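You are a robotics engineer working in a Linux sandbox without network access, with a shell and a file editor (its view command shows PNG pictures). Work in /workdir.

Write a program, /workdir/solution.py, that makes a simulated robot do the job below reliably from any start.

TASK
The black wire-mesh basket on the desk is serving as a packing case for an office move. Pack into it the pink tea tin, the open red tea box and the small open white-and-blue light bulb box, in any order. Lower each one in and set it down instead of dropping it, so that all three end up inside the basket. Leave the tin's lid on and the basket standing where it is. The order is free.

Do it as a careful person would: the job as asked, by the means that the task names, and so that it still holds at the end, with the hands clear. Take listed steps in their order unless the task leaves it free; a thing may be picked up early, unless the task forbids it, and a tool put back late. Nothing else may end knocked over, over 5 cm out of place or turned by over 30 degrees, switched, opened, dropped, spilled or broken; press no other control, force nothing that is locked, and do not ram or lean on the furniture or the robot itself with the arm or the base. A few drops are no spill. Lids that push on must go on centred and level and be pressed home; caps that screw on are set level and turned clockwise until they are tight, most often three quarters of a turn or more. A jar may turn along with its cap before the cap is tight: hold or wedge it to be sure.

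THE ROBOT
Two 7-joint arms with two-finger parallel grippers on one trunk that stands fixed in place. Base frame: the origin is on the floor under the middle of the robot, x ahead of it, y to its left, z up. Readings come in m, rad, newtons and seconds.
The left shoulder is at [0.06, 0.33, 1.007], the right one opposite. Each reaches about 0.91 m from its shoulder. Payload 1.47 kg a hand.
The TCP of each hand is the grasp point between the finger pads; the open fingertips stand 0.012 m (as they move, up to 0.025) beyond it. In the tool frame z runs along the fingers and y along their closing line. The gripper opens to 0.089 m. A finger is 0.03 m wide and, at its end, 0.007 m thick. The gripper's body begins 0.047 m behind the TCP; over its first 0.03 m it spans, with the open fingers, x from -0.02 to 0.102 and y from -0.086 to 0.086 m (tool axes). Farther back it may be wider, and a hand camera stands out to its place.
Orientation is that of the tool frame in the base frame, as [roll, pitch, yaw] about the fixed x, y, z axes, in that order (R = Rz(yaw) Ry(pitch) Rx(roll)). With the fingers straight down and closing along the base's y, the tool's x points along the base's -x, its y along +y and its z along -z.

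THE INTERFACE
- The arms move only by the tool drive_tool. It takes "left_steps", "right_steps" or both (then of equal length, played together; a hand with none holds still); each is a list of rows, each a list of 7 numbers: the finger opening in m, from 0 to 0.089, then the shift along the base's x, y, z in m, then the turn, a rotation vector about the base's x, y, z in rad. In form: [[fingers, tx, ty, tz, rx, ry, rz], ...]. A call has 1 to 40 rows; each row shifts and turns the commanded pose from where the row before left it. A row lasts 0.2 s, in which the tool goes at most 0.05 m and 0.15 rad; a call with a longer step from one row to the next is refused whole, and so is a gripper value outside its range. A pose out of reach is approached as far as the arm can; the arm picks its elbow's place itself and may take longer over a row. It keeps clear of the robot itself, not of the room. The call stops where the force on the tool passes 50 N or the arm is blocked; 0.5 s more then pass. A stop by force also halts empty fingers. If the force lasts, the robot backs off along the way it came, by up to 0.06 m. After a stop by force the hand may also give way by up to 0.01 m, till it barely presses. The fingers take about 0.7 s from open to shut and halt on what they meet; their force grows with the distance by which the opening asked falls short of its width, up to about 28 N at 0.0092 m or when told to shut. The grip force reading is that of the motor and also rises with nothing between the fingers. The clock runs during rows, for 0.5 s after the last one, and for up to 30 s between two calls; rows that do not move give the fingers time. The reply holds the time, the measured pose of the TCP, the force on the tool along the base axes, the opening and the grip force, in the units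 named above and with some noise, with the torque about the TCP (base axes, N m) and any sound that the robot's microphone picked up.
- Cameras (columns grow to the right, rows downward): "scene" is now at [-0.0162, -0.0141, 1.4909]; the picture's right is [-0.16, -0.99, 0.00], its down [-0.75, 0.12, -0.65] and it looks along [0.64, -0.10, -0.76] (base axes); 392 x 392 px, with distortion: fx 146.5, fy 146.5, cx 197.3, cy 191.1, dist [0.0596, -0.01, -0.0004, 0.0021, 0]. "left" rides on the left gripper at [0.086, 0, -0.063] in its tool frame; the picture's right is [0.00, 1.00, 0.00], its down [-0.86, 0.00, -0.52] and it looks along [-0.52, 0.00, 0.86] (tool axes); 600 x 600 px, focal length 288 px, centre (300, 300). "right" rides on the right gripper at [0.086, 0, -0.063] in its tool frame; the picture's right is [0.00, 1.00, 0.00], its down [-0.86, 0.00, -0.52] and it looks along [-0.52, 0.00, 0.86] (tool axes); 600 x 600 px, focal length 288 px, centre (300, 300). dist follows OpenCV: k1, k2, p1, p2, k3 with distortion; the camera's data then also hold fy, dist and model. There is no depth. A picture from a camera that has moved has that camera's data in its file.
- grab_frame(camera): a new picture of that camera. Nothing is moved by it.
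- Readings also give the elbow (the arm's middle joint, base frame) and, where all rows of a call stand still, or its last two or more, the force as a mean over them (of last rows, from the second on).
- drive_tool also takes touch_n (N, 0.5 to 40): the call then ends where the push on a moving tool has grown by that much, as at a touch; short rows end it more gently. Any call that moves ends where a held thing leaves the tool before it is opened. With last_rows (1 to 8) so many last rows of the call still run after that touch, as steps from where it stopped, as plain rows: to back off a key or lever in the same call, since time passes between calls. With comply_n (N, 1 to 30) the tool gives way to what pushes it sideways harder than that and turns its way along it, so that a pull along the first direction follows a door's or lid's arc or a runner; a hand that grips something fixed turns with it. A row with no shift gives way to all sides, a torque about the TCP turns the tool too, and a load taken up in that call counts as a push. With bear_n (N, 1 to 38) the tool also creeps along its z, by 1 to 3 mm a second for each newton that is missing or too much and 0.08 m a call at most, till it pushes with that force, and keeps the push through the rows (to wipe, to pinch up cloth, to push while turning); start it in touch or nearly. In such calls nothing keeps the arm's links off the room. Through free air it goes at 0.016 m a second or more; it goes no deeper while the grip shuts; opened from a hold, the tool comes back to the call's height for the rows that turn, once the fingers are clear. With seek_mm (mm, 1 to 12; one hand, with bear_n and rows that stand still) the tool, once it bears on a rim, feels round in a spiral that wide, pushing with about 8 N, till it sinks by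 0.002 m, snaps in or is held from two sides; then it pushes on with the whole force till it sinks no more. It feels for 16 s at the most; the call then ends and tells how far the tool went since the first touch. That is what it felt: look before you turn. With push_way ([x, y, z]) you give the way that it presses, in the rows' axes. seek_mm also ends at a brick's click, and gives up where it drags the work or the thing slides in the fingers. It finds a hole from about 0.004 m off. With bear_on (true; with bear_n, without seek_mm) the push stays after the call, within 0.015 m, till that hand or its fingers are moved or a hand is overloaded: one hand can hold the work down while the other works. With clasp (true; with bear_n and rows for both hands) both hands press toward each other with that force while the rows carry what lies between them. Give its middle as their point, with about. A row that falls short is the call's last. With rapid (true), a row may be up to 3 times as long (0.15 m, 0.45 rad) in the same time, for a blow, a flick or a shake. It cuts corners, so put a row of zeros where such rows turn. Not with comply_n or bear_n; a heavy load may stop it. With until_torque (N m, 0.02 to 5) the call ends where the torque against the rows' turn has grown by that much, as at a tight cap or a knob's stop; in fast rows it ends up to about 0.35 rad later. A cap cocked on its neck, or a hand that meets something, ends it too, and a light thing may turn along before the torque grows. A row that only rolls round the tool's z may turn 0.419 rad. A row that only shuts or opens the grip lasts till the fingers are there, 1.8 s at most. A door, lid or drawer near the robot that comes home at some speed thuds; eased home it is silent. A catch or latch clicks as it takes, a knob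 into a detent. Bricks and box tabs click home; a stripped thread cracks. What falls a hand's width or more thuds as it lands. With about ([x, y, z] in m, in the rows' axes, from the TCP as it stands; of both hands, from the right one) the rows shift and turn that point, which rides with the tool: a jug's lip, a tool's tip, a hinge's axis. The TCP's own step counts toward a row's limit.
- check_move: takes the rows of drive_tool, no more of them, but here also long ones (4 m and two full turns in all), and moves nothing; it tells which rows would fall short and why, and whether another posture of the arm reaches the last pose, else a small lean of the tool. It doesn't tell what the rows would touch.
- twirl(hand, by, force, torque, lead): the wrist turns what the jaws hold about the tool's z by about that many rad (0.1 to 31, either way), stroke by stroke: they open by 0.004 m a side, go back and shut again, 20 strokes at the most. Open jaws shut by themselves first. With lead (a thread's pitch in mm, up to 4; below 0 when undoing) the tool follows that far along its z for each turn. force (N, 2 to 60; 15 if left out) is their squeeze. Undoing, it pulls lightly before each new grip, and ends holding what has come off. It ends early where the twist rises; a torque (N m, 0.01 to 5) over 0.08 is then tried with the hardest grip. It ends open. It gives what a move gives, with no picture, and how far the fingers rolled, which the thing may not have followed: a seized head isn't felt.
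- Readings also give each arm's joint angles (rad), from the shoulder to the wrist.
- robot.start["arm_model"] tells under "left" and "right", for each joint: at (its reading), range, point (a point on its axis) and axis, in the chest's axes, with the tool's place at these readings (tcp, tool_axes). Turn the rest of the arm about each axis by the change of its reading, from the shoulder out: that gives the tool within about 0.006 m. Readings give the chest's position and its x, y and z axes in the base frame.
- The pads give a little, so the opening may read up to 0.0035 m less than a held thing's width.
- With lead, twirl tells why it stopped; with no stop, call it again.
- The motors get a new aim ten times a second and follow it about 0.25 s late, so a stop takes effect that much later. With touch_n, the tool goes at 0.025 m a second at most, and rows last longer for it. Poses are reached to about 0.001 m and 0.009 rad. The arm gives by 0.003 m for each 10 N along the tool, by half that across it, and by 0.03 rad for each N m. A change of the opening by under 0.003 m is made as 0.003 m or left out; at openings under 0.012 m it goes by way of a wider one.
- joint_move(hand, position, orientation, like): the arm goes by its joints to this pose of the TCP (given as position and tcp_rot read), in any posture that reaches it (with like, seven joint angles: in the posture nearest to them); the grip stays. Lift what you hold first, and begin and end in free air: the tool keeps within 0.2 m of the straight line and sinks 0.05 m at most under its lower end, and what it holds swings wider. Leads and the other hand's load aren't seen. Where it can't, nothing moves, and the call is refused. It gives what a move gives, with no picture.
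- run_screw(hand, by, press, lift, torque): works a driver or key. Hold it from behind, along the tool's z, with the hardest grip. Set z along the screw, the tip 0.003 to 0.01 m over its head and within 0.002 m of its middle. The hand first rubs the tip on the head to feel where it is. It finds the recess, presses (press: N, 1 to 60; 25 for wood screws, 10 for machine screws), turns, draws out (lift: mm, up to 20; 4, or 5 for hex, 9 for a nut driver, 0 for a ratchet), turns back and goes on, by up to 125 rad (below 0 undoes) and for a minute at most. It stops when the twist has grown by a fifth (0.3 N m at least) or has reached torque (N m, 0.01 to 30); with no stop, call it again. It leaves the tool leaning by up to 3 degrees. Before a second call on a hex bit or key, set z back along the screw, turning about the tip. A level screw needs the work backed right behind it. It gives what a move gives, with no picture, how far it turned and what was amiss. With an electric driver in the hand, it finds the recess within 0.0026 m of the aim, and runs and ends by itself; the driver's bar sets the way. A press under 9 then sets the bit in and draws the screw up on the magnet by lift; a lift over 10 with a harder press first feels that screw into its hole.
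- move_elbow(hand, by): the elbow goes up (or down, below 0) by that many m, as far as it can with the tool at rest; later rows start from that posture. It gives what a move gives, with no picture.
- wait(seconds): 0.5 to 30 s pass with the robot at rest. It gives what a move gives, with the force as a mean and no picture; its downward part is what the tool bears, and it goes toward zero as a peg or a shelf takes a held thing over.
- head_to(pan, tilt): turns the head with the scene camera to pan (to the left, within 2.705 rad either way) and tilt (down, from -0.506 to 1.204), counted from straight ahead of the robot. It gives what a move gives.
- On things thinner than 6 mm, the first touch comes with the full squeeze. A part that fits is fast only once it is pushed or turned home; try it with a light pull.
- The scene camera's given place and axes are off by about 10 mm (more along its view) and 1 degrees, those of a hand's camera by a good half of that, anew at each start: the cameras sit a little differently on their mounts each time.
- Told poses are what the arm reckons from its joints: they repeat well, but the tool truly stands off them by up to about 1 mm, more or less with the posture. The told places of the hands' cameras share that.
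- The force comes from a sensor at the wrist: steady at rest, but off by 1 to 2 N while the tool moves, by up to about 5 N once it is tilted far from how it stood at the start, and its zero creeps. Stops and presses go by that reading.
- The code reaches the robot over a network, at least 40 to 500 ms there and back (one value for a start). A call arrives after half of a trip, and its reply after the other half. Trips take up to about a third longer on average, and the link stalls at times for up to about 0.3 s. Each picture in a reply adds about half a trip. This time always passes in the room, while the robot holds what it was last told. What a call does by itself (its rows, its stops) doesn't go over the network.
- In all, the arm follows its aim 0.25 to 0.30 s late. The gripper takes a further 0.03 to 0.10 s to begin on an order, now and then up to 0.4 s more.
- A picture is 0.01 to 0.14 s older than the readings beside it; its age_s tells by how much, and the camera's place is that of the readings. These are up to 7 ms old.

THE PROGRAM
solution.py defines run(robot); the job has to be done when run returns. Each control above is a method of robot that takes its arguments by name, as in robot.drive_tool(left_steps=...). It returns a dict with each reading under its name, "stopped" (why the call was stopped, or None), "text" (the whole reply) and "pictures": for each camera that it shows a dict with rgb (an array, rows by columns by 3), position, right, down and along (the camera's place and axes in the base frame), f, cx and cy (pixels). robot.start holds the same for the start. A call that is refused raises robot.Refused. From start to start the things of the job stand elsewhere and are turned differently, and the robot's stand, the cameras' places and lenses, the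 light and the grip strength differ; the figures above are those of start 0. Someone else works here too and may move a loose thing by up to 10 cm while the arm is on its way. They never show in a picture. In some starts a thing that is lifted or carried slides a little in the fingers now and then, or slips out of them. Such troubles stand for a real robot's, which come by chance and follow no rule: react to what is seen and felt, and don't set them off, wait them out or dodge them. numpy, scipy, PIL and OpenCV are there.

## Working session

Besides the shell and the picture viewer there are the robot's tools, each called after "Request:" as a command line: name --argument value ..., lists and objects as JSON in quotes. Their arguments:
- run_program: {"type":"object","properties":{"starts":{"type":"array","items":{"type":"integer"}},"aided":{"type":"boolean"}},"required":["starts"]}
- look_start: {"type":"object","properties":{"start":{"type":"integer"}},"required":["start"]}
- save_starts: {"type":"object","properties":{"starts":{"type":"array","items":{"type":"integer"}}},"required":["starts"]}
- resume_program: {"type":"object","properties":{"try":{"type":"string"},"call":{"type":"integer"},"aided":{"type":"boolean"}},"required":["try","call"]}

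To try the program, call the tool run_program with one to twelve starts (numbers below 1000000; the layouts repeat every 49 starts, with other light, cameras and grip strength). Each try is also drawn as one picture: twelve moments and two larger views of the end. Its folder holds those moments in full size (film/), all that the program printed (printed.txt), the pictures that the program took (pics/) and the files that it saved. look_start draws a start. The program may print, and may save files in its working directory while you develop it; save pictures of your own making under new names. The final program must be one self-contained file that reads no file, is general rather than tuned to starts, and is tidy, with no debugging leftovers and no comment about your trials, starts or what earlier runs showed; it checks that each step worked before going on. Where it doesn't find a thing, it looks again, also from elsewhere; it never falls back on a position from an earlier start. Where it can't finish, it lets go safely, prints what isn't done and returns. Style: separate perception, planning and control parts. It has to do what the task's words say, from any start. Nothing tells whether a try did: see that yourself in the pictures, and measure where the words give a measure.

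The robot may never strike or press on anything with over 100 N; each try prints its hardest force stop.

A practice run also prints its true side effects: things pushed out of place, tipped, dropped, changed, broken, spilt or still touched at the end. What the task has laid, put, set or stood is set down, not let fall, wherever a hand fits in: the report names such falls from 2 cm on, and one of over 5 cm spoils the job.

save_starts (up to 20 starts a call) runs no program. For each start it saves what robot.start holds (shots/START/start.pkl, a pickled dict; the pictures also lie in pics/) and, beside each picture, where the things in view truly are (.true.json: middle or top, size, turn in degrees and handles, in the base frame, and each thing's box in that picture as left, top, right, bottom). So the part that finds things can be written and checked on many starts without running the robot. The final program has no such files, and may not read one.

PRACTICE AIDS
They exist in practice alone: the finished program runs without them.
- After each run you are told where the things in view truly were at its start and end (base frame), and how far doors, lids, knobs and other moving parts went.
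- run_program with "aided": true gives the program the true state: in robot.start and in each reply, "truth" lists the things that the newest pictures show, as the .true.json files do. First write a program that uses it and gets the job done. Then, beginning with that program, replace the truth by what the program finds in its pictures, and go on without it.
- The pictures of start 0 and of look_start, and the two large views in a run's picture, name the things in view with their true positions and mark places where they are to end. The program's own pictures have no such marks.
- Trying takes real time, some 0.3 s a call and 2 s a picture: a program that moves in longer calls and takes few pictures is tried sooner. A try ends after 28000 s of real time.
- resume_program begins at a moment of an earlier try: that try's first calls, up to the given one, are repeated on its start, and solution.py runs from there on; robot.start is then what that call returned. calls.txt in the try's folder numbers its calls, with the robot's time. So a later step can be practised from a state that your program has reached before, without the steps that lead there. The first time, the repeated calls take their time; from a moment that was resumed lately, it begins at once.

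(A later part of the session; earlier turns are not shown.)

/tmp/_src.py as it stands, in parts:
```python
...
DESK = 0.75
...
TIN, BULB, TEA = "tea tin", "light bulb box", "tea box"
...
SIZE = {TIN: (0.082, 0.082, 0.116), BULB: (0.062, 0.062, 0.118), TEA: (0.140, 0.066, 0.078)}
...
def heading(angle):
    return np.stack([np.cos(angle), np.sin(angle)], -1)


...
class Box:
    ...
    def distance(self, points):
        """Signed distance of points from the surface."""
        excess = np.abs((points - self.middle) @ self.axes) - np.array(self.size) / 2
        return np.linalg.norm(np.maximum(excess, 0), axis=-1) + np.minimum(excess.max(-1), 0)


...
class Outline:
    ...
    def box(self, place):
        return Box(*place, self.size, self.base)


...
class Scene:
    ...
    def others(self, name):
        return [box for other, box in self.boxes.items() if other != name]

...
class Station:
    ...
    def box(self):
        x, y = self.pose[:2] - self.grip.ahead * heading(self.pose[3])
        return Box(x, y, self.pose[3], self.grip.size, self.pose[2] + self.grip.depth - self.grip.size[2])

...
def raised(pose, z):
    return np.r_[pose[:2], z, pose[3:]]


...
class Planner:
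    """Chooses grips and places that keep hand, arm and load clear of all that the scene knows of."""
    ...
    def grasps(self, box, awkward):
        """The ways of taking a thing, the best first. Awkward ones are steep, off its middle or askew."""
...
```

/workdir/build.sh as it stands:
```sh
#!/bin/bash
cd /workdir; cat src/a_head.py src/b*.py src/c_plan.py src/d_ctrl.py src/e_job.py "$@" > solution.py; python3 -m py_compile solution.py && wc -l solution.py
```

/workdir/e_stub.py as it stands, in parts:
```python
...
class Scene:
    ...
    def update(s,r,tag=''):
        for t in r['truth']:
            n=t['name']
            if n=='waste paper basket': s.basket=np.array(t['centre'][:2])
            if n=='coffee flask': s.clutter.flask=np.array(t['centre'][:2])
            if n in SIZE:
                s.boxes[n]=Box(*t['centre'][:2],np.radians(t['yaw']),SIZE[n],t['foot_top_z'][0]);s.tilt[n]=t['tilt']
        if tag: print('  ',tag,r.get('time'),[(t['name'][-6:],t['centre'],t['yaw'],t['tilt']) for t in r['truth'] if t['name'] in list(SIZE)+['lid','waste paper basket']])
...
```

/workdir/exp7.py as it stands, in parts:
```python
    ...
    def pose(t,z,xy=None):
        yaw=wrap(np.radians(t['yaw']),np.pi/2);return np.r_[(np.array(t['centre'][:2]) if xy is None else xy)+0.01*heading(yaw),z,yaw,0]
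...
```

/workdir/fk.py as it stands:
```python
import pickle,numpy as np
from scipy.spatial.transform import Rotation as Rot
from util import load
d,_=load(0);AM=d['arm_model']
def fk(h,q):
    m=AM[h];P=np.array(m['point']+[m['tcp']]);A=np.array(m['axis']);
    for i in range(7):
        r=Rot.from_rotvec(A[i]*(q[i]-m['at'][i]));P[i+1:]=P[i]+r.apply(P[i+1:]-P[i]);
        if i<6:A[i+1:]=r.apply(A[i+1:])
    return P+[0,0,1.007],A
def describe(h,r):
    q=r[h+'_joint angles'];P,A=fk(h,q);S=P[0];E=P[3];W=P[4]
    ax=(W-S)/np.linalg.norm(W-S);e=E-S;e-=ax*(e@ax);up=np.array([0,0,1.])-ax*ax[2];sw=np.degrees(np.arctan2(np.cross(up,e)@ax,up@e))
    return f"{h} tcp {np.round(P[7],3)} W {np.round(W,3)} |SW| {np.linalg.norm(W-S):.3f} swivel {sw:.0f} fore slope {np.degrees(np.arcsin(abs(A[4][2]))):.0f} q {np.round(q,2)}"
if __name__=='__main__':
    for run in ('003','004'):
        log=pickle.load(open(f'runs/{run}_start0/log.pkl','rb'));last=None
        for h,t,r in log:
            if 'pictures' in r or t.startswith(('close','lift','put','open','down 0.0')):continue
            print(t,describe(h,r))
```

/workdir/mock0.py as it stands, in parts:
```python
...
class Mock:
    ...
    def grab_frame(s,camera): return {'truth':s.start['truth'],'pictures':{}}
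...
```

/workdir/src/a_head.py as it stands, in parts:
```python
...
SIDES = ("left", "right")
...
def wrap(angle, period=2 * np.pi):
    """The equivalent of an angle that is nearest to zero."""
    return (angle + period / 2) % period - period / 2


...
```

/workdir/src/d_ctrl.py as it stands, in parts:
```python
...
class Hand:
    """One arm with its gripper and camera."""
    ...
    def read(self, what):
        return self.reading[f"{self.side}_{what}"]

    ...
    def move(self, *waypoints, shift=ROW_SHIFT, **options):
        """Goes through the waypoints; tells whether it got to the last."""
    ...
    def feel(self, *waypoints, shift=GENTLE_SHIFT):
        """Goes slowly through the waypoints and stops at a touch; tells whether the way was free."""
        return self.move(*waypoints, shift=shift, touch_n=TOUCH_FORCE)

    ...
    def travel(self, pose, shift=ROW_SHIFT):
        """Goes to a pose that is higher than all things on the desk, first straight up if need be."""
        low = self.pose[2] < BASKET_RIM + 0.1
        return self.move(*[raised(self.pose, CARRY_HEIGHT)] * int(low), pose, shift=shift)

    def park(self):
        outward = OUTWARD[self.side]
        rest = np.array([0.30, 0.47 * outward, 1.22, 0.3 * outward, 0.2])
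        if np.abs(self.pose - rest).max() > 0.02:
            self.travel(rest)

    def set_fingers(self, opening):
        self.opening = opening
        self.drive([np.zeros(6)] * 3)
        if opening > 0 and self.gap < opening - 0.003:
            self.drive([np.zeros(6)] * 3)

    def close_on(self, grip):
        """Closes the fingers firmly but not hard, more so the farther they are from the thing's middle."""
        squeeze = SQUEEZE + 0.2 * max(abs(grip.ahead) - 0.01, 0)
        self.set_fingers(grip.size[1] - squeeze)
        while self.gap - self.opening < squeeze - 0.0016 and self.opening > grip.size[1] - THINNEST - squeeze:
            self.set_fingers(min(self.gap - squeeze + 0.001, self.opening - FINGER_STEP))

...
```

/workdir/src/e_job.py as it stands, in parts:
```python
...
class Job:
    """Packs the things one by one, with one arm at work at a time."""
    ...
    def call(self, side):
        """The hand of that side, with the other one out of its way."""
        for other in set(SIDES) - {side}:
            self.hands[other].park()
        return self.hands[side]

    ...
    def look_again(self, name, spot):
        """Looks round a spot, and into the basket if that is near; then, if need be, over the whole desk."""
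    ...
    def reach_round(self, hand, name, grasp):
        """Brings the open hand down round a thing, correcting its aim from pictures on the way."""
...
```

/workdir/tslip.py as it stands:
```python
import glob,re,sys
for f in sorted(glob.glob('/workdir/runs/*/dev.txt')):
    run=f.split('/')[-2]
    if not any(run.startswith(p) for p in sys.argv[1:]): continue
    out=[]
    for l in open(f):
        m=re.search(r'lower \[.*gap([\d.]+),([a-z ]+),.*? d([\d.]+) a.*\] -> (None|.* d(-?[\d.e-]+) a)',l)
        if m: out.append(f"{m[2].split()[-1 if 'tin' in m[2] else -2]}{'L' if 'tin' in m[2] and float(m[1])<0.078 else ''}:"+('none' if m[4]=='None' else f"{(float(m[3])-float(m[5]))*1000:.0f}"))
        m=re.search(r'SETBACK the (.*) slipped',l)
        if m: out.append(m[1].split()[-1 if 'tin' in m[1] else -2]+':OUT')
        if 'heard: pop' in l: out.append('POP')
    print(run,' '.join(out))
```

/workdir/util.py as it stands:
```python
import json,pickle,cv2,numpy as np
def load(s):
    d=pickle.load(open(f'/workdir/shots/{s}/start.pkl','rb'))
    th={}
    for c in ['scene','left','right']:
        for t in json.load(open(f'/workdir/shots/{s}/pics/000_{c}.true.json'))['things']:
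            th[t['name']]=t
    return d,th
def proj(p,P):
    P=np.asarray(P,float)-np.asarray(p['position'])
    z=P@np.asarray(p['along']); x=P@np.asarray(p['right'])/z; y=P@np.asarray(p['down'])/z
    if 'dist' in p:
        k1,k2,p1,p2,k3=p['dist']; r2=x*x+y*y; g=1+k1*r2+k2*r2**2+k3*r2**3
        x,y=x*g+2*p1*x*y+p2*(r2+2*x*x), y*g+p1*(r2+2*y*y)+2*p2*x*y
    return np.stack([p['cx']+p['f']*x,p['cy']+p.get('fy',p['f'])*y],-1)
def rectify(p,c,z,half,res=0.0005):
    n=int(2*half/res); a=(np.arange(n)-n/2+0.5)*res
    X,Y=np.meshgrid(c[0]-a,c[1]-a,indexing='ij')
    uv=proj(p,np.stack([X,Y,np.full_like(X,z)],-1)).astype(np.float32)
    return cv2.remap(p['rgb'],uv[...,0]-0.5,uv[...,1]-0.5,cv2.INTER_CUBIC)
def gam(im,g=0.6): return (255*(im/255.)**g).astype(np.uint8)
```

```bash
cd /workdir && cat > exp8.py <<'E'

_survey = Job.survey
def _first(self):
    _survey(self); Job.survey = _survey
    for k in range(3):
        if TIN not in self.scene.boxes or self.scene.boxes[TIN].size != SIZE[TIN]: break
        try:
            g = Planner(self.scene, TIN).grasps(self.scene.boxes[TIN], False)[0]
            h = self.call(g.side); g = self.reach_round(h, TIN, g); h.close_on(g.grip)
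            # tip it over about its foot, toward the side with most room
            best = max((1, -1), key=lambda w: min([b.distance(np.r_[g.box.xy + 0.11 * w * heading(g.pose[3]), 0.8]) for b in self.scene.others(TIN)] + [np.linalg.norm(g.box.xy + 0.11 * w * heading(g.pose[3]) - self.scene.basket) - 0.11, 0.85 - (g.box.xy + 0.11 * w * heading(g.pose[3]))[0], (g.box.xy + 0.11 * w * heading(g.pose[3]))[0] - 0.38]))
            way = []
            for a in np.linspace(0, 0.75, 7)[1:]:
                u, v = best * 0.01 - 0.036, g.pose[2] - DESK
                way.append(np.r_[g.box.xy + best * heading(g.pose[3]) * (0.036 + u * np.cos(a) + v * np.sin(a)), DESK + 0.001 - u * np.sin(a) + v * np.cos(a), g.pose[3], g.pose[4] - best * a])
            h.move(*way, shift=0.01); h.set_fingers(0.089); h.move(raised(h.pose, 1.0))
        except Setback: pass
        self.scene.boxes.pop(TIN, None); self.look_again(TIN, g.pose[:2])
Job.survey = _first
E
./build.sh src/dev.py exp8.py
```

```text
1417 solution.py
```

Request:
run_program --starts '[10,12,17,20,21,24,25,31]' --aided true

```text
start 10: the program ran to its end; ended at 384 s after 183 calls; force stops 0; side effects: none; picture: runs/018_start10/film.png
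truly, at the start (base frame, m): tea tin middle [0.689, -0.203, 0.806], turned -45.0 degrees; waste paper basket middle [0.688, 0.162, 0.895], turned 1.0 degrees; tea box middle [0.517, -0.193, 0.789], turned 88.0 degrees; light bulb box middle [0.477, 0.234, 0.809], turned 77.0 degrees
truly, at the end (base frame, m): tea tin middle [0.687, 0.136, 0.912], turned -99.0 degrees; waste paper basket middle [0.688, 0.162, 0.895], turned 1.0 degrees; tea box middle [0.685, 0.152, 0.989], turned -139.0 degrees; light bulb box middle [0.686, 0.13, 0.813], turned 86.0 degrees
truly, parts that move: main mouse button slides from 0 (shut) to 1 (open) mm: -0 at the start, -0 to -0 on the way, -0 at the end; scroll wheel turns from 0 (shut) to 360 (open) degrees: -0 at the start, -0 to -0 on the way, -0 at the end; menu mouse button slides from 0 (shut) to 1 (open) mm: -0 at the start, -0 to -0 on the way, -0 at the end; touchpad slides from 0 (shut) to 1 (open) mm: -0 at the start, -0 to -0 on the way, -0 at the end; monitor screen turns from 0 (shut) to 20 (open) degrees: -0.1 at the start, -0.1 to -0.1 on the way, -0.1 at the end; menu key slides from 0 (shut) to 1 (open) mm: -0 at the start, -0 to -0 on the way, -0 at the end; alt key slides from 0 (shut) to 1 (open) mm: -0 at the start, -0 to -0 on the way, -0 at the end; function key slides from 0 (shut) to 1 (open) mm: -0 at the start, -0 to -0 on the way, -0 at the end
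Looking again: the tea tin slipped out of the fingers.
Looking again: the tea tin slipped out of the fingers.
Looking again: the tea box slipped out of the fingers.

start 12: the program ran to its end; ended at 127 s after 63 calls; force stops 0; side effects: bulb box was dropped, not set down; picture: runs/018_start12/film.png
truly, at the start (base frame, m): tea tin middle [0.682, -0.334, 0.806], turned -78.0 degrees; waste paper basket middle [0.561, -0.092, 0.895], turned 51.0 degrees; tea box middle [0.499, -0.433, 0.789], turned -55.0 degrees; light bulb box middle [0.624, 0.344, 0.809], turned 156.0 degrees
truly, at the end (base frame, m): tea tin middle [0.704, -0.433, 0.789], turned -78.0 degrees; waste paper basket middle [0.561, -0.092, 0.895], turned 51.0 degrees; tea box middle [0.499, -0.433, 0.789], turned -55.0 degrees; light bulb box middle [0.657, 0.054, 0.781], turned -117.0 degrees
truly, parts that move: menu mouse button slides from 0 (shut) to 1 (open) mm: -0 at the start, -0 to -0 on the way, -0 at the end; main mouse button slides from 0 (shut) to 1 (open) mm: -0 at the start, -0 to -0 on the way, -0 at the end; scroll wheel turns from 0 (shut) to 360 (open) degrees: -0 at the start, -0 to -0 on the way, -0 at the end; touchpad slides from 0 (shut) to 1 (open) mm: -0 at the start, -0 to -0 on the way, -0 at the end; monitor screen turns from 0 (shut) to 20 (open) degrees: -0.1 at the start, -0.1 to -0.1 on the way, -0.1 at the end; monitor neck turns from 0 (shut) to -30 (open) degrees: 0 at the start, 0 to 0 on the way, 0 at the end; camera card door turns from 0 (shut) to 110 (open) degrees: 0 at the start, 0 to 0 on the way, 0 at the end; shutter button slides from 0 (shut) to 2 (open) mm: -0 at the start, -0 to -0 on the way, -0 at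 the end
Looking again: the light bulb box slipped out of the fingers.
Not done: the tea tin is not seen in the basket.
Not done: the light bulb box is not seen in the basket.
Not done: the tea box is not seen in the basket.

start 17: the program ran to its end; ended at 340 s after 161 calls; force stops 0; side effects: none; picture: runs/018_start17/film.png
truly, at the start (base frame, m): tea tin middle [0.614, -0.326, 0.806], turned 7.0 degrees; waste paper basket middle [0.599, -0.092, 0.895], turned 100.0 degrees; tea box middle [0.652, -0.489, 0.789], turned -81.0 degrees; light bulb box middle [0.531, 0.235, 0.809], turned 74.0 degrees
truly, at the end (base frame, m): tea tin middle [0.607, -0.123, 0.912], turned 92.0 degrees; waste paper basket middle [0.599, -0.092, 0.895], turned 100.0 degrees; tea box middle [0.602, -0.106, 0.989], turned 102.0 degrees; light bulb box middle [0.607, -0.126, 0.813], turned 103.0 degrees
truly, parts that move: menu mouse button slides from 0 (shut) to 1 (open) mm: -0 at the start, -0 to -0 on the way, -0 at the end; scroll wheel turns from 0 (shut) to 360 (open) degrees: -0 at the start, -0 to -0 on the way, -0 at the end; main mouse button slides from 0 (shut) to 1 (open) mm: -0 at the start, -0 to -0 on the way, -0 at the end; touchpad slides from 0 (shut) to 1 (open) mm: -0 at the start, -0 to -0 on the way, -0 at the end; control key slides from 0 (shut) to 1 (open) mm: -0 at the start, -0 to -0 on the way, -0 at the end; left arrow key slides from 0 (shut) to 1 (open) mm: -0 at the start, -0 to -0 on the way, -0 at the end; down arrow key slides from 0 (shut) to 1 (open) mm: -0 at the start, -0 to -0 on the way, -0 at the end; right arrow key slides from 0 (shut) to 1 (open) mm: -0 at the start, -0 to -0 on the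 way, -0 at the end
Looking again: the light bulb box slipped out of the fingers.
Looking again: the tea tin slipped out of the fingers.
Looking again: the tea box slipped out of the fingers.

start 20: the program ran to its end; ended at 113 s after 55 calls; force stops 0; side effects: bulb box was dropped, not set down; picture: runs/018_start20/film.png
truly, at the start (base frame, m): tea tin middle [0.567, -0.231, 0.806], turned -143.0 degrees; waste paper basket middle [0.632, 0.052, 0.895], turned -22.0 degrees; tea box middle [0.516, -0.358, 0.789], turned 171.0 degrees; light bulb box middle [0.606, 0.37, 0.809], turned -128.0 degrees
truly, at the end (base frame, m): tea tin middle [0.648, -0.178, 0.789], turned -138.0 degrees; waste paper basket middle [0.631, 0.056, 0.895], turned -23.0 degrees; tea box middle [0.516, -0.358, 0.789], turned 171.0 degrees; light bulb box middle [0.677, 0.465, 0.781], turned 90.0 degrees
truly, parts that move: main mouse button slides from 0 (shut) to 1 (open) mm: -0 at the start, -0 to -0 on the way, -0 at the end; menu mouse button slides from 0 (shut) to 1 (open) mm: -0 at the start, -0 to -0 on the way, -0 at the end; scroll wheel turns from 0 (shut) to 360 (open) degrees: -0 at the start, -0 to -0 on the way, -0 at the end; touchpad slides from 0 (shut) to 1 (open) mm: -0 at the start, -0 to -0 on the way, -0 at the end; camera card door turns from 0 (shut) to 110 (open) degrees: 0 at the start, 0 to 0 on the way, 0 at the end; shutter button slides from 0 (shut) to 2 (open) mm: -0 at the start, -0 to -0 on the way, -0 at the end; camera view key slides from 0 (shut) to 1 (open) mm: -0 at the start, -0 to -0 on the way, -0 at the end; camera thumb wheel turns from 0 (shut) to 360 (open) degrees: -0 at the start, -0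 to -0 on the way, -0 at the end
Looking again: the light bulb box slipped out of the fingers.
Not done: the tea tin is not seen in the basket.
Not done: the light bulb box is not seen in the basket.
Not done: the tea box is not seen in the basket.

start 21: the program ran to its end; ended at 230 s after 114 calls; force stops 5, the hardest at 62 N; side effects: bin was pushed out of place; picture: runs/018_start21/film.png
truly, at the start (base frame, m): tea tin middle [0.671, -0.327, 0.806], turned 87.0 degrees; waste paper basket middle [0.635, -0.094, 0.895], turned 101.0 degrees; tea box middle [0.587, -0.454, 0.789], turned 166.0 degrees; light bulb box middle [0.564, 0.201, 0.809], turned 101.0 degrees
truly, at the end (base frame, m): tea tin middle [0.674, -0.228, 0.789], turned 88.0 degrees; waste paper basket middle [0.606, 0.066, 0.895], turned 114.0 degrees; tea box middle [0.587, -0.454, 0.789], turned 166.0 degrees; light bulb box middle [0.563, 0.204, 0.809], turned 101.0 degrees
truly, parts that move: menu mouse button slides from 0 (shut) to 1 (open) mm: -0 at the start, -0 to -0 on the way, -0 at the end; scroll wheel turns from 0 (shut) to 360 (open) degrees: -0 at the start, -0 to -0 on the way, -0 at the end; main mouse button slides from 0 (shut) to 1 (open) mm: -0 at the start, -0 to -0 on the way, -0 at the end; end key slides from 0 (shut) to 1 (open) mm: -0 at the start, -0 to -0 on the way, -0 at the end; right arrow key slides from 0 (shut) to 1 (open) mm: -0 at the start, -0 to -0 on the way, -0 at the end; touchpad slides from 0 (shut) to 1 (open) mm: -0 at the start, -0 to -0 on the way, -0 at the end
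Looking again: the hand did not get to the light bulb box.
Looking again: the hand did not get to the light bulb box.
Looking again: the hand met something on its way round the light bulb box.
Looking again: the hand did not get to the light bulb box.
Looking again: the hand did not get to the light bulb box.
Looking again: the hand did not get to the light bulb box.
Looking again: the hand did not get to the light bulb box.
Looking again: the hand did not get to the light bulb box.
Not done: the tea tin is not seen in the basket.
Not done: the light bulb box is not seen in the basket.
Not done: the tea box is not seen in the basket.

start 24: the program ran to its end; ended at 317 s after 155 calls; force stops 0; side effects: none; picture: runs/018_start24/film.png
truly, at the start (base frame, m): tea tin middle [0.571, -0.47, 0.806], turned -4.0 degrees; waste paper basket middle [0.552, 0.002, 0.895], turned -82.0 degrees; tea box middle [0.608, -0.309, 0.789], turned 67.0 degrees; light bulb box middle [0.519, 0.414, 0.809], turned 115.0 degrees
truly, at the end (base frame, m): tea tin middle [0.541, -0.019, 0.909], turned 147.0 degrees; waste paper basket middle [0.552, 0.002, 0.895], turned -82.0 degrees; tea box middle [0.552, -0.001, 0.988], turned 56.0 degrees; light bulb box middle [0.535, -0.028, 0.813], turned 146.0 degrees
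truly, parts that move: menu mouse button slides from 0 (shut) to 1 (open) mm: -0 at the start, -0 to -0 on the way, -0 at the end; scroll wheel turns from 0 (shut) to 360 (open) degrees: -0 at the start, -0 to -0 on the way, -0 at the end; main mouse button slides from 0 (shut) to 1 (open) mm: -0 at the start, -0 to -0 on the way, -0 at the end; monitor screen turns from 0 (shut) to 20 (open) degrees: -0.1 at the start, -0.1 to -0.1 on the way, -0.1 at the end; monitor power button slides from 0 (shut) to 1 (open) mm: -0 at the start, -0 to -0 on the way, -0 at the end; camera card door turns from 0 (shut) to 110 (open) degrees: 0 at the start, 0 to 0 on the way, 0 at the end; camera view key slides from 0 (shut) to 1 (open) mm: -0 at the start, -0 to -0 on the way, -0 at the end; camera thumb wheel turns from 0 (shut) to 360 (open) degrees: -0 at the start, -0 to -0 on the way, -0 at the end
Looking again: the tea tin slipped out of the fingers.
Looking again: the tea box slipped out of the fingers.
Looking again: the tea box slipped out of the fingers.

start 25: the program ran to its end; ended at 330 s after 154 calls; force stops 0; side effects: none; picture: runs/018_start25/film.png
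truly, at the start (base frame, m): tea tin middle [0.635, -0.215, 0.806], turned 49.0 degrees; waste paper basket middle [0.576, 0.096, 0.895], turned -117.0 degrees; tea box middle [0.511, -0.404, 0.789], turned 71.0 degrees; light bulb box middle [0.592, 0.4, 0.809], turned 111.0 degrees
truly, at the end (base frame, m): tea tin middle [0.567, 0.07, 0.909], turned 7.0 degrees; waste paper basket middle [0.575, 0.098, 0.895], turned -117.0 degrees; tea box middle [0.576, 0.087, 0.985], turned -24.0 degrees; light bulb box middle [0.564, 0.066, 0.813], turned 156.0 degrees
truly, parts that move: main mouse button slides from 0 (shut) to 1 (open) mm: -0 at the start, -0 to -0 on the way, -0 at the end; scroll wheel turns from 0 (shut) to 360 (open) degrees: -0 at the start, -0 to -0 on the way, -0 at the end; menu mouse button slides from 0 (shut) to 1 (open) mm: -0 at the start, -0 to -0 on the way, -0 at the end; touchpad slides from 0 (shut) to 1 (open) mm: -0 at the start, -0 to -0 on the way, -0 at the end; space bar slides from 0 (shut) to 1 (open) mm: -0 at the start, -0 to -0 on the way, -0 at the end; control key slides from 0 (shut) to 1 (open) mm: -0 at the start, -0 to -0 on the way, -0 at the end; laptop lid turns from 0 (shut) to 108 (open) degrees: 107.5 at the start, 107.5 to 107.5 on the way, 107.5 at the end; right arrow key slides from 0 (shut) to 1 (open) mm: -0 at the start, -0 to -0 on the way, -0 at the end
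Looking again: the tea tin slipped out of the fingers.

start 31: the program ran to its end; ended at 252 s after 118 calls; force stops 0; side effects: none; picture: runs/018_start31/film.png
truly, at the start (base frame, m): tea tin middle [0.564, -0.279, 0.806], turned -105.0 degrees; waste paper basket middle [0.517, 0.047, 0.895], turned -166.0 degrees; tea box middle [0.429, -0.211, 0.789], turned -1.0 degrees; light bulb box middle [0.435, 0.466, 0.809], turned 5.0 degrees
truly, at the end (base frame, m): tea tin middle [0.504, 0.024, 0.912], turned -144.0 degrees; waste paper basket middle [0.517, 0.047, 0.895], turned -166.0 degrees; tea box middle [0.512, 0.037, 0.989], turned 59.0 degrees; light bulb box middle [0.5, 0.018, 0.813], turned 58.0 degrees
truly, parts that move: menu mouse button slides from 0 (shut) to 1 (open) mm: -0 at the start, -0 to -0 on the way, -0 at the end; main mouse button slides from 0 (shut) to 1 (open) mm: -0 at the start, -0 to -0 on the way, -0 at the end; scroll wheel turns from 0 (shut) to 360 (open) degrees: -0 at the start, -0 to -0 on the way, -0 at the end; touchpad slides from 0 (shut) to 1 (open) mm: -0 at the start, -0 to -0 on the way, -0 at the end; camera card door turns from 0 (shut) to 110 (open) degrees: 0 at the start, 0 to 0 on the way, 0 at the end; camera view key slides from 0 (shut) to 1 (open) mm: -0 at the start, -0 to -0 on the way, -0 at the end; shutter button slides from 0 (shut) to 2 (open) mm: -0 at the start, -0 to -0 on the way, -0 at the end; camera thumb wheel turns from 0 (shut) to 360 (open) degrees: -0 at the start, -0 to -0 on the way, -0 at the end
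Looking again: the tea box slipped out of the fingers.
```

```bash
cd /workdir && python3 tslip.py 018
```

```text
018_start10 bulb:4 tin:OUT tin:OUT tinL:8 tinL:13 tea:OUT tea:-2
018_start12 bulb:OUT
018_start17 bulb:OUT bulb:7 tin:OUT tinL:10 tea:OUT tea:2
018_start20 bulb:OUT
018_start21 
018_start24 bulb:8 tin:OUT tinL:3 tea:OUT tea:OUT tea:-6
018_start25 bulb:11 tin:OUT tinL:2 tea:-1
018_start31 bulb:5 tinL:6 tea:OUT tea:6
```

```bash
cd /workdir && grep -v "cand" runs/018_start21/dev.txt | cut -c1-200 | sed -n '4,24p'; python3 - <<'E'
import pickle
from fk import describe
L=pickle.load(open('runs/018_start21/log.pkl','rb'))
for i,(n,k,r) in enumerate(L[:48]):
    if n=='drive_tool' and i>18:
        s='left' if 'left_steps' in k else 'right';print(i,describe(s,r),r[s+'_tcp_rot'],(r['stopped'] or '')[:50])
E
```

```text
  30.8 #18 survey [0.88] -> None [ 0.635 -0.093]
  48.1 #22 refit [tea tin] -> True Box(0.671,-0.325,87,h0.116,b0.750) err[0. 2.] tilt0 z0.806
  52.5 #24 refit [tea tin] -> True Box(0.671,-0.325,88,h0.116,b0.750) err[0. 2.] tilt0 z0.806
  56.1 #26 refit [tea tin] -> True Box(0.671,-0.324,87,h0.116,b0.750) err[0. 3.] tilt0 z0.806
  74.5 #36 follow_basket [] -> False [ 0.635 -0.093]
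  74.5 #36 seek [tea tin,[[0.421,0.86],[-0.585,-0.085]],0.7] -> True Box(0.673,-0.225,86,h0.082,b0.750) err[-1.  3.] tilt88 z0.789
  74.5 #36 refit [tea box] -> True Box(0.589,-0.453,167,h0.078,b0.750) err[2. 1.] tilt0 z0.789
  74.5 #36 next_move [] -> [light bulb box,left[0.574 0.203 0.853 0.194 0.   ] d0.015 a0.010 room0.087 cost0.2,True] 
  83.7 #39 STOP stopped in row 7 (left hand): the force on the tool passed its limit at 50 N (the readings are from after the stop); the commanded pose is now the mea
  85.5 #40 SETBACK the hand did not get to the light bulb box [0.574 0.203 0.853 0.194 0.   ]
  93.1 #46 follow_basket [] -> False [ 0.635 -0.093]
  93.1 #46 refit [light bulb box] -> True Box(0.563,0.205,10,h0.118,b0.750) err[-1.  1.] tilt2 z0.81
  93.1 #46 next_move [] -> [light bulb box,left[ 0.565  0.196  0.853 -1.39   0.   ] d0.015 a0.010 room0.065 cost0.2,True] 
  99.2 #48 STOP stopped in row 7 (left hand): the force on the tool passed its limit at 62 N (the readings are from after the stop); the commanded pose is now the mea
 101.0 #49 SETBACK the hand did not get to the light bulb box [ 0.565  0.196  0.853 -1.39   0.   ]
 108.5 #55 follow_basket [] -> False [ 0.635 -0.093]
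 108.5 #55 refit [light bulb box] -> True Box(0.563,0.204,11,h0.118,b0.750) err[ 0. -0.] tilt0 z0.809
 108.5 #55 next_move [] -> [light bulb box,left[0.561 0.213 0.853 1.771 0.   ] d0.015 a0.010 room0.091 cost0.3,True] 
 115.6 #58 refit [light bulb box] -> True Box(0.564,0.205,13,h0.118,b0.750) err[1. 1.] tilt0 z0.809
 121.1 #60 SETBACK the hand met something on its way round the light bulb box [0.561 0.215 0.853 1.803 0.   ]
 129.6 #66 follow_basket [] -> False [ 0.635 -0.093]
19 left tcp [0.3   0.47  1.219] W [0.185 0.423 1.445] |SW| 0.465 swivel -12 fore slope 18 q [-0.35 -0.7  -0.11  1.95 -0.04  1.69 -0.16] [3.14, -0.208, 0.297] 
20 right tcp [ 0.677 -0.375  1.19 ] W [ 0.544 -0.369  1.411] |SW| 0.631 swivel 4 fore slope 15 q [-0.15  0.45  0.13  0.87 -0.06  1.58  1.58] [-2.895, 0.002, -1.625] 
21 right tcp [ 0.677 -0.375  0.975] W [ 0.6   -0.371  1.222] |SW| 0.583 swivel 3 fore slope 15 q [-0.15  0.52  0.1   1.31 -0.05  1.31  1.57] [-3.139, 0.0, -1.613] 
23 right tcp [ 0.672 -0.341  0.9  ] W [ 0.597 -0.343  1.148] |SW| 0.555 swivel 4 fore slope 26 q [-0.13  0.55  0.14  1.49 -0.08  1.11  1.66] [3.138, 0.0, -1.63] 
25 right tcp [ 0.671 -0.335  0.842] W [ 0.594 -0.339  1.088] |SW| 0.540 swivel 4 fore slope 35 q [-0.11  0.6   0.13  1.58 -0.09  0.96  1.65] [-3.138, 0.0, -1.606] 
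27 right tcp [ 0.671 -0.335  0.842] W [ 0.594 -0.339  1.089] |SW| 0.540 swivel 4 fore slope 35 q [-0.11  0.6   0.13  1.58 -0.09  0.96  1.65] [-3.136, 0.0, -1.606] 
28 right tcp [ 0.673 -0.261  0.85 ] W [ 0.615 -0.121  1.059] |SW| 0.596 swivel -5 fore slope 29 q [ 0.43  0.86 -0.12  1.22 -0.61  1.42  2.15] [3.136, -0.751, -1.604] 
29 right tcp [ 0.674 -0.261  0.85 ] W [ 0.616 -0.12   1.059] |SW| 0.597 swivel -5 fore slope 29 q [ 0.43  0.87 -0.12  1.21 -0.61  1.42  2.15] [3.135, -0.75, -1.602] 
30 right tcp [ 0.672 -0.26   0.999] W [ 0.606 -0.11   1.199] |SW| 0.619 swivel -6 fore slope 11 q [ 0.46  0.75 -0.15  1.01 -0.6   1.68  1.96] [-3.14, -0.752, -1.604] 
31 right tcp [ 0.544 -0.462  1.182] W [ 0.355 -0.423  1.353] |SW| 0.464 swivel 12 fore slope 4 q [ 0.27 -0.35 -0.43  1.96 -0.23  0.96  0.16] [-3.142, -0.551, -0.267] 
33 right tcp [ 0.699 -0.336  1.182] W [ 0.506 -0.33   1.354] |SW| 0.565 swivel -5 fore slope 2 q [ 0.35  0.18 -0.41  1.43  0.11  1.   -0.06] [-3.137, -0.548, -0.014] 
35 right tcp [ 0.545 -0.206  1.182] W [ 0.357 -0.26   1.352] |SW| 0.461 swivel 6 fore slope 4 q [ 0.5  -0.33 -0.2   1.97 -0.1   0.94  0.07] [3.138, -0.555, 0.256] 
37 right tcp [ 0.302 -0.469  1.217] W [ 0.181 -0.444  1.444] |SW| 0.467 swivel 43 fore slope 21 q [ 0.21 -0.78 -0.35  1.94 -0.29  1.75  0.15] [-3.141, -0.201, -0.302] 
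38 left tcp [0.575 0.203 1.191] W [0.503 0.227 1.437] |SW| 0.626 swivel -12 fore slope 17 q [-0.03  0.37  0.42  0.93 -0.16  1.87  0.52] [-3.138, 0.002, 0.197] 
39 left tcp [0.574 0.205 0.993] W [0.502 0.227 1.24 ] |SW| 0.510 swivel -5 fore slope 20 q [-0.11  0.2   0.39  1.74 -0.08  1.22  0.49] [3.142, 0.0, 0.197] stopped in row 7 (left hand): the force on the too
40 left tcp [0.574 0.203 1.19 ] W [0.502 0.226 1.437] |SW| 0.625 swivel -10 fore slope 17 q [-0.01  0.36  0.39  0.94 -0.14  1.87  0.52] [-3.14, 0.002, 0.199] 
41 left tcp [0.419 0.111 1.181] W [0.247 0.198 1.353] |SW| 0.415 swivel 17 fore slope 0 q [ 0.13 -0.61  0.29  2.16  0.27  1.04 -0.22] [-3.14, -0.548, -0.552] 
43 left tcp [0.603 0.195 1.182] W [0.414 0.239 1.353] |SW| 0.504 swivel 3 fore slope 5 q [-0.07 -0.12  0.29  1.77  0.04  0.94 -0.03] [-3.135, -0.546, -0.245] 
45 left tcp [0.48  0.356 1.182] W [0.287 0.339 1.352] |SW| 0.413 swivel 6 fore slope 1 q [-0.21 -0.59  0.1   2.17  0.1   1.   -0.08] [3.138, -0.554, 0.065] 
47 left tcp [0.566 0.196 1.19 ] W [0.492 0.216 1.436] |SW| 0.620 swivel -4 fore slope 15 q [ 0.16  0.3   0.15  1.   -0.05  1.84 -1.1 ] [-3.14, 0.003, -1.389] 
```

View /workdir/runs/018_start21/film.png

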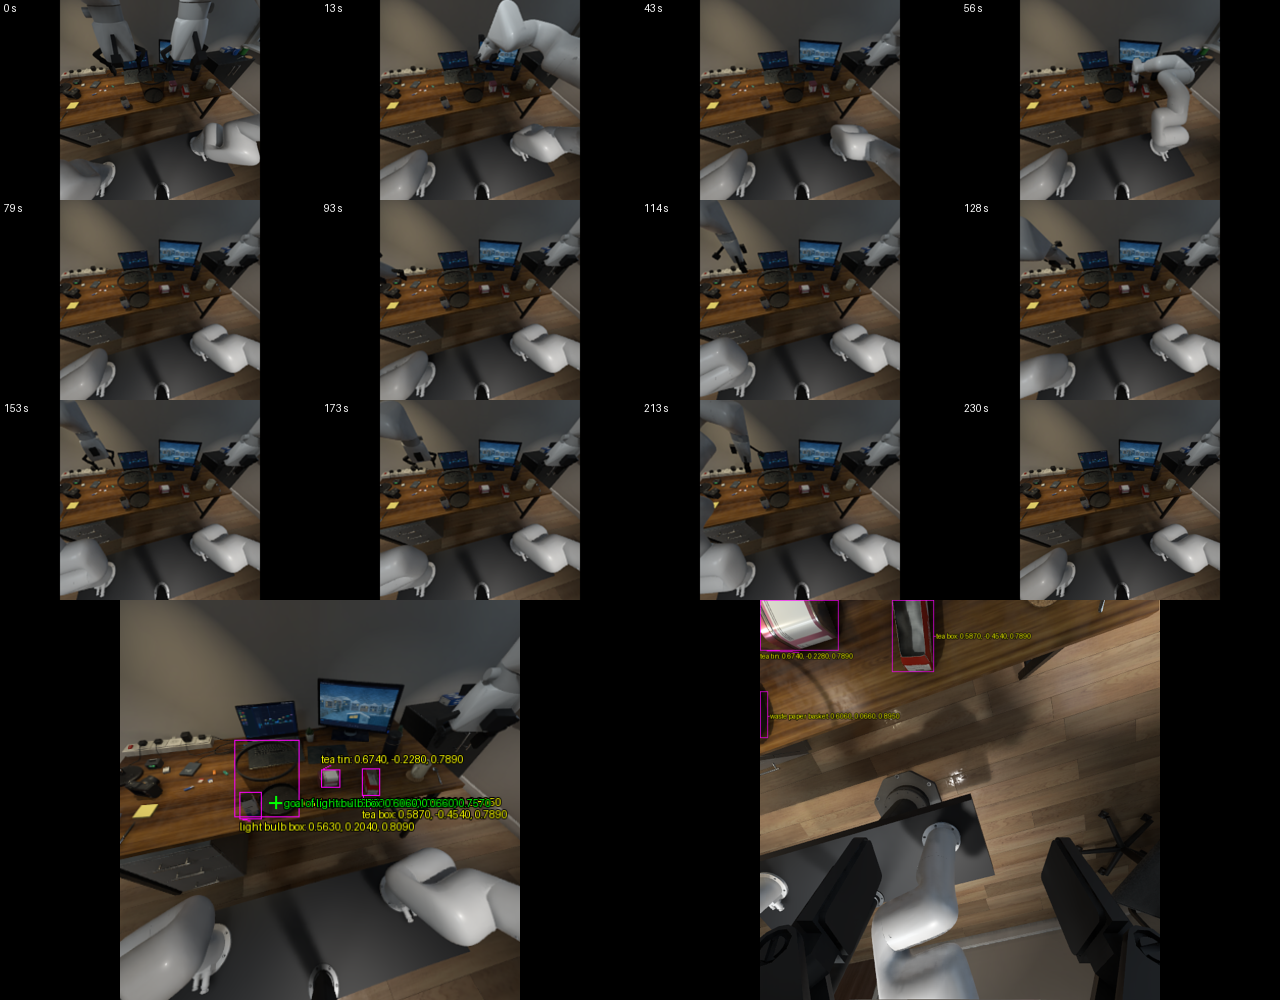

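```bash
cd /workdir && cat > tout.py <<'E'
import pickle,glob,sys,numpy as np
for f in sorted(glob.glob('runs/*/log.pkl')):
    run=f.split('/')[1]
    if not any(run.startswith(p) for p in sys.argv[1:]): continue
    L=pickle.load(open(f,'rb'));T={};t0=p0=None
    for i,(n,k,r) in enumerate(L):
        if n in('grab_frame','start'): T.update({t['name']:t for t in r.get('truth',[])})
        if n!='drive_tool': continue
        s='left' if 'left_steps' in k else 'right';rows=np.array(k[s+'_steps'])
        if not rows[:,1:].any(): t0=r['time'];p0=np.array(r[s+'_position'])
        if 'left the tool' in (r['stopped'] or ''):
            name=min(('tea tin','tea box','light bulb box'),key=lambda m:np.linalg.norm(np.array(T[m]['centre'][:2])-p0[:2]) if T[m]['centre'][2]<1.0 else 0)
            after=[t for n2,k2,r2 in L[i:i+10] if n2=='grab_frame' for t in r2.get('truth',[]) if t['name']==name]
            p=np.array(r[s+'_position']);print(run,name,f"t {r['time']-t0:.1f} rise {p[2]-p0[2]:.2f} side {np.linalg.norm((p-p0)[:2]):.2f}",after and f"-> {np.linalg.norm(np.array(after[0]['centre'][:2])-p[:2]):.2f} away tilt {after[0]['tilt']} z {after[0]['centre'][2]}")
E
python3 tout.py 007 013 016 018
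```

```text
007_start11 tea box t 3.3 rise 0.37 side 0.00 -> 0.00 away tilt 0 z 0.789
007_start12 tea tin t 2.0 rise 0.20 side 0.00 -> 0.13 away tilt 90 z 0.787
013_start10 tea tin t 1.8 rise 0.13 side 0.00 -> 0.09 away tilt 90 z 0.787
013_start10 tea tin t 1.5 rise 0.10 side 0.00 -> 0.01 away tilt 90 z 0.787
013_start10 tea tin t 1.8 rise 0.11 side 0.00 -> 0.01 away tilt 90 z 0.787
013_start20 tea box t 5.5 rise 0.39 side 0.26 -> 0.05 away tilt 0 z 0.789
016_start24 tea tin t 1.8 rise 0.14 side 0.00 -> 0.09 away tilt 90 z 0.787
016_start24 tea box t 1.8 rise 0.16 side 0.00 -> 0.01 away tilt 0 z 0.789
016_start25 tea tin t 1.7 rise 0.12 side 0.00 -> 0.09 away tilt 90 z 0.787
016_start25 tea box t 3.2 rise 0.37 side 0.00 -> 0.01 away tilt 0 z 0.789
016_start31 light bulb box t 33.7 rise 0.35 side 0.47 -> 0.01 away tilt 34 z 0.909
018_start10 tea tin t 1.8 rise 0.13 side 0.00 -> 0.01 away tilt 88 z 0.789
018_start10 tea tin t 1.9 rise 0.17 side 0.00 -> 0.02 away tilt 88 z 0.789
018_start10 tea box t 5.5 rise 0.38 side 0.15 -> 0.02 away tilt 0 z 0.789
018_start12 light bulb box t 7.0 rise 0.34 side 0.35 -> 0.10 away tilt 90 z 0.781
018_start17 light bulb box t 8.3 rise 0.34 side 0.32 -> 0.02 away tilt 0 z 0.813
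018_start17 tea tin t 1.5 rise 0.09 side 0.00 -> 0.01 away tilt 88 z 0.789
018_start17 tea box t 1.8 rise 0.14 side 0.00 -> 0.01 away tilt 0 z 0.789
018_start20 light bulb box t 2.0 rise 0.18 side 0.00 -> 0.11 away tilt 90 z 0.781
018_start24 tea tin t 1.6 rise 0.10 side 0.00 -> 0.01 away tilt 88 z 0.789
018_start24 tea box t 3.4 rise 0.38 side 0.00 -> 0.01 away tilt 0 z 0.789
018_start24 tea box t 1.5 rise 0.10 side 0.00 -> 0.00 away tilt 0 z 0.789
018_start25 tea tin t 1.7 rise 0.12 side 0.00 -> 0.01 away tilt 86 z 0.79
018_start31 tea box t 1.8 rise 0.14 side 0.00 -> 0.01 away tilt 0 z 0.789
```

```bash
cd /workdir && cat > exp9.py <<'E'

def run(robot):
    H={s:Hand(robot,s) for s in SIDES};H['left'].park();h=H['right'];f=open('dev.txt','w',buffering=1)
    def look(): return {t['name']:t for t in robot.grab_frame(camera='right')['truth']}
    T={t['name']:t for t in robot.start['truth']};t=T['tea tin'];c=np.array(t['centre'][:2])
    lean,short={49:(0,0.004),63:(0.3,0.004),68:(0.55,0.004),58:(0,0.003),57:(0.3,0.003),56:(0.3,0.006)}[int(c[0]*100)]
    def free(a):
        p=c+0.11*heading(a);return min(np.linalg.norm(p-T['tea box']['centre'][:2])-0.07,np.linalg.norm(p-T['waste paper basket']['centre'][:2])-0.2,p[0]-0.4,0.72-p[0])
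    a=max(np.radians(t['yaw'])+np.arange(4)*np.pi/2,key=free)
    yaw=wrap(a,np.pi);way=np.sign(np.cos(yaw-a))
    def pose(th,rise=0):
        u,v=-0.012-0.037,0.116-0.009
        return np.r_[c+heading(a)*(0.037+u*np.cos(th)+v*np.sin(th)),DESK+rise-u*np.sin(th)+v*np.cos(th),yaw,-way*min(th,lean)]
    h.travel(pose(0,0.33));h.move(pose(0,0.05));h.feel(pose(0));h.set_fingers(0.082-short)
    print('lean',lean,'short',short,'way',way,'gap',h.gap,h.read('gripper_force'),file=f)
    ths=np.linspace(0,np.radians(88),7)
    for t0,t1 in zip(ths,ths[1:]):
        ok=h.move(*[pose(x) for x in np.linspace(t0,t1,5)[1:]],shift=0.01);heard=[l for l in h.reading['text'].split('\n') if 'heard' in l]
        T=look();t=T['tea tin'];print(f"{np.degrees(t1):.0f}",ok,heard,'tilt',t['tilt'],'along',round((t['centre'][:2]-c)@heading(a),3),'z',t['centre'][2],'F',h.read('wrist_force'),'T',h.read('wrist_torque'),h.gap,file=f)
    h.set_fingers(0.089);h.move(raised(h.pose,1.0));T=look();print('end',T['tea tin'],T.get('lid'),file=f)
E
cat src/a_head.py src/b*.py src/c_plan.py src/d_ctrl.py exp9.py > solution.py
```

```text
(no output)
```

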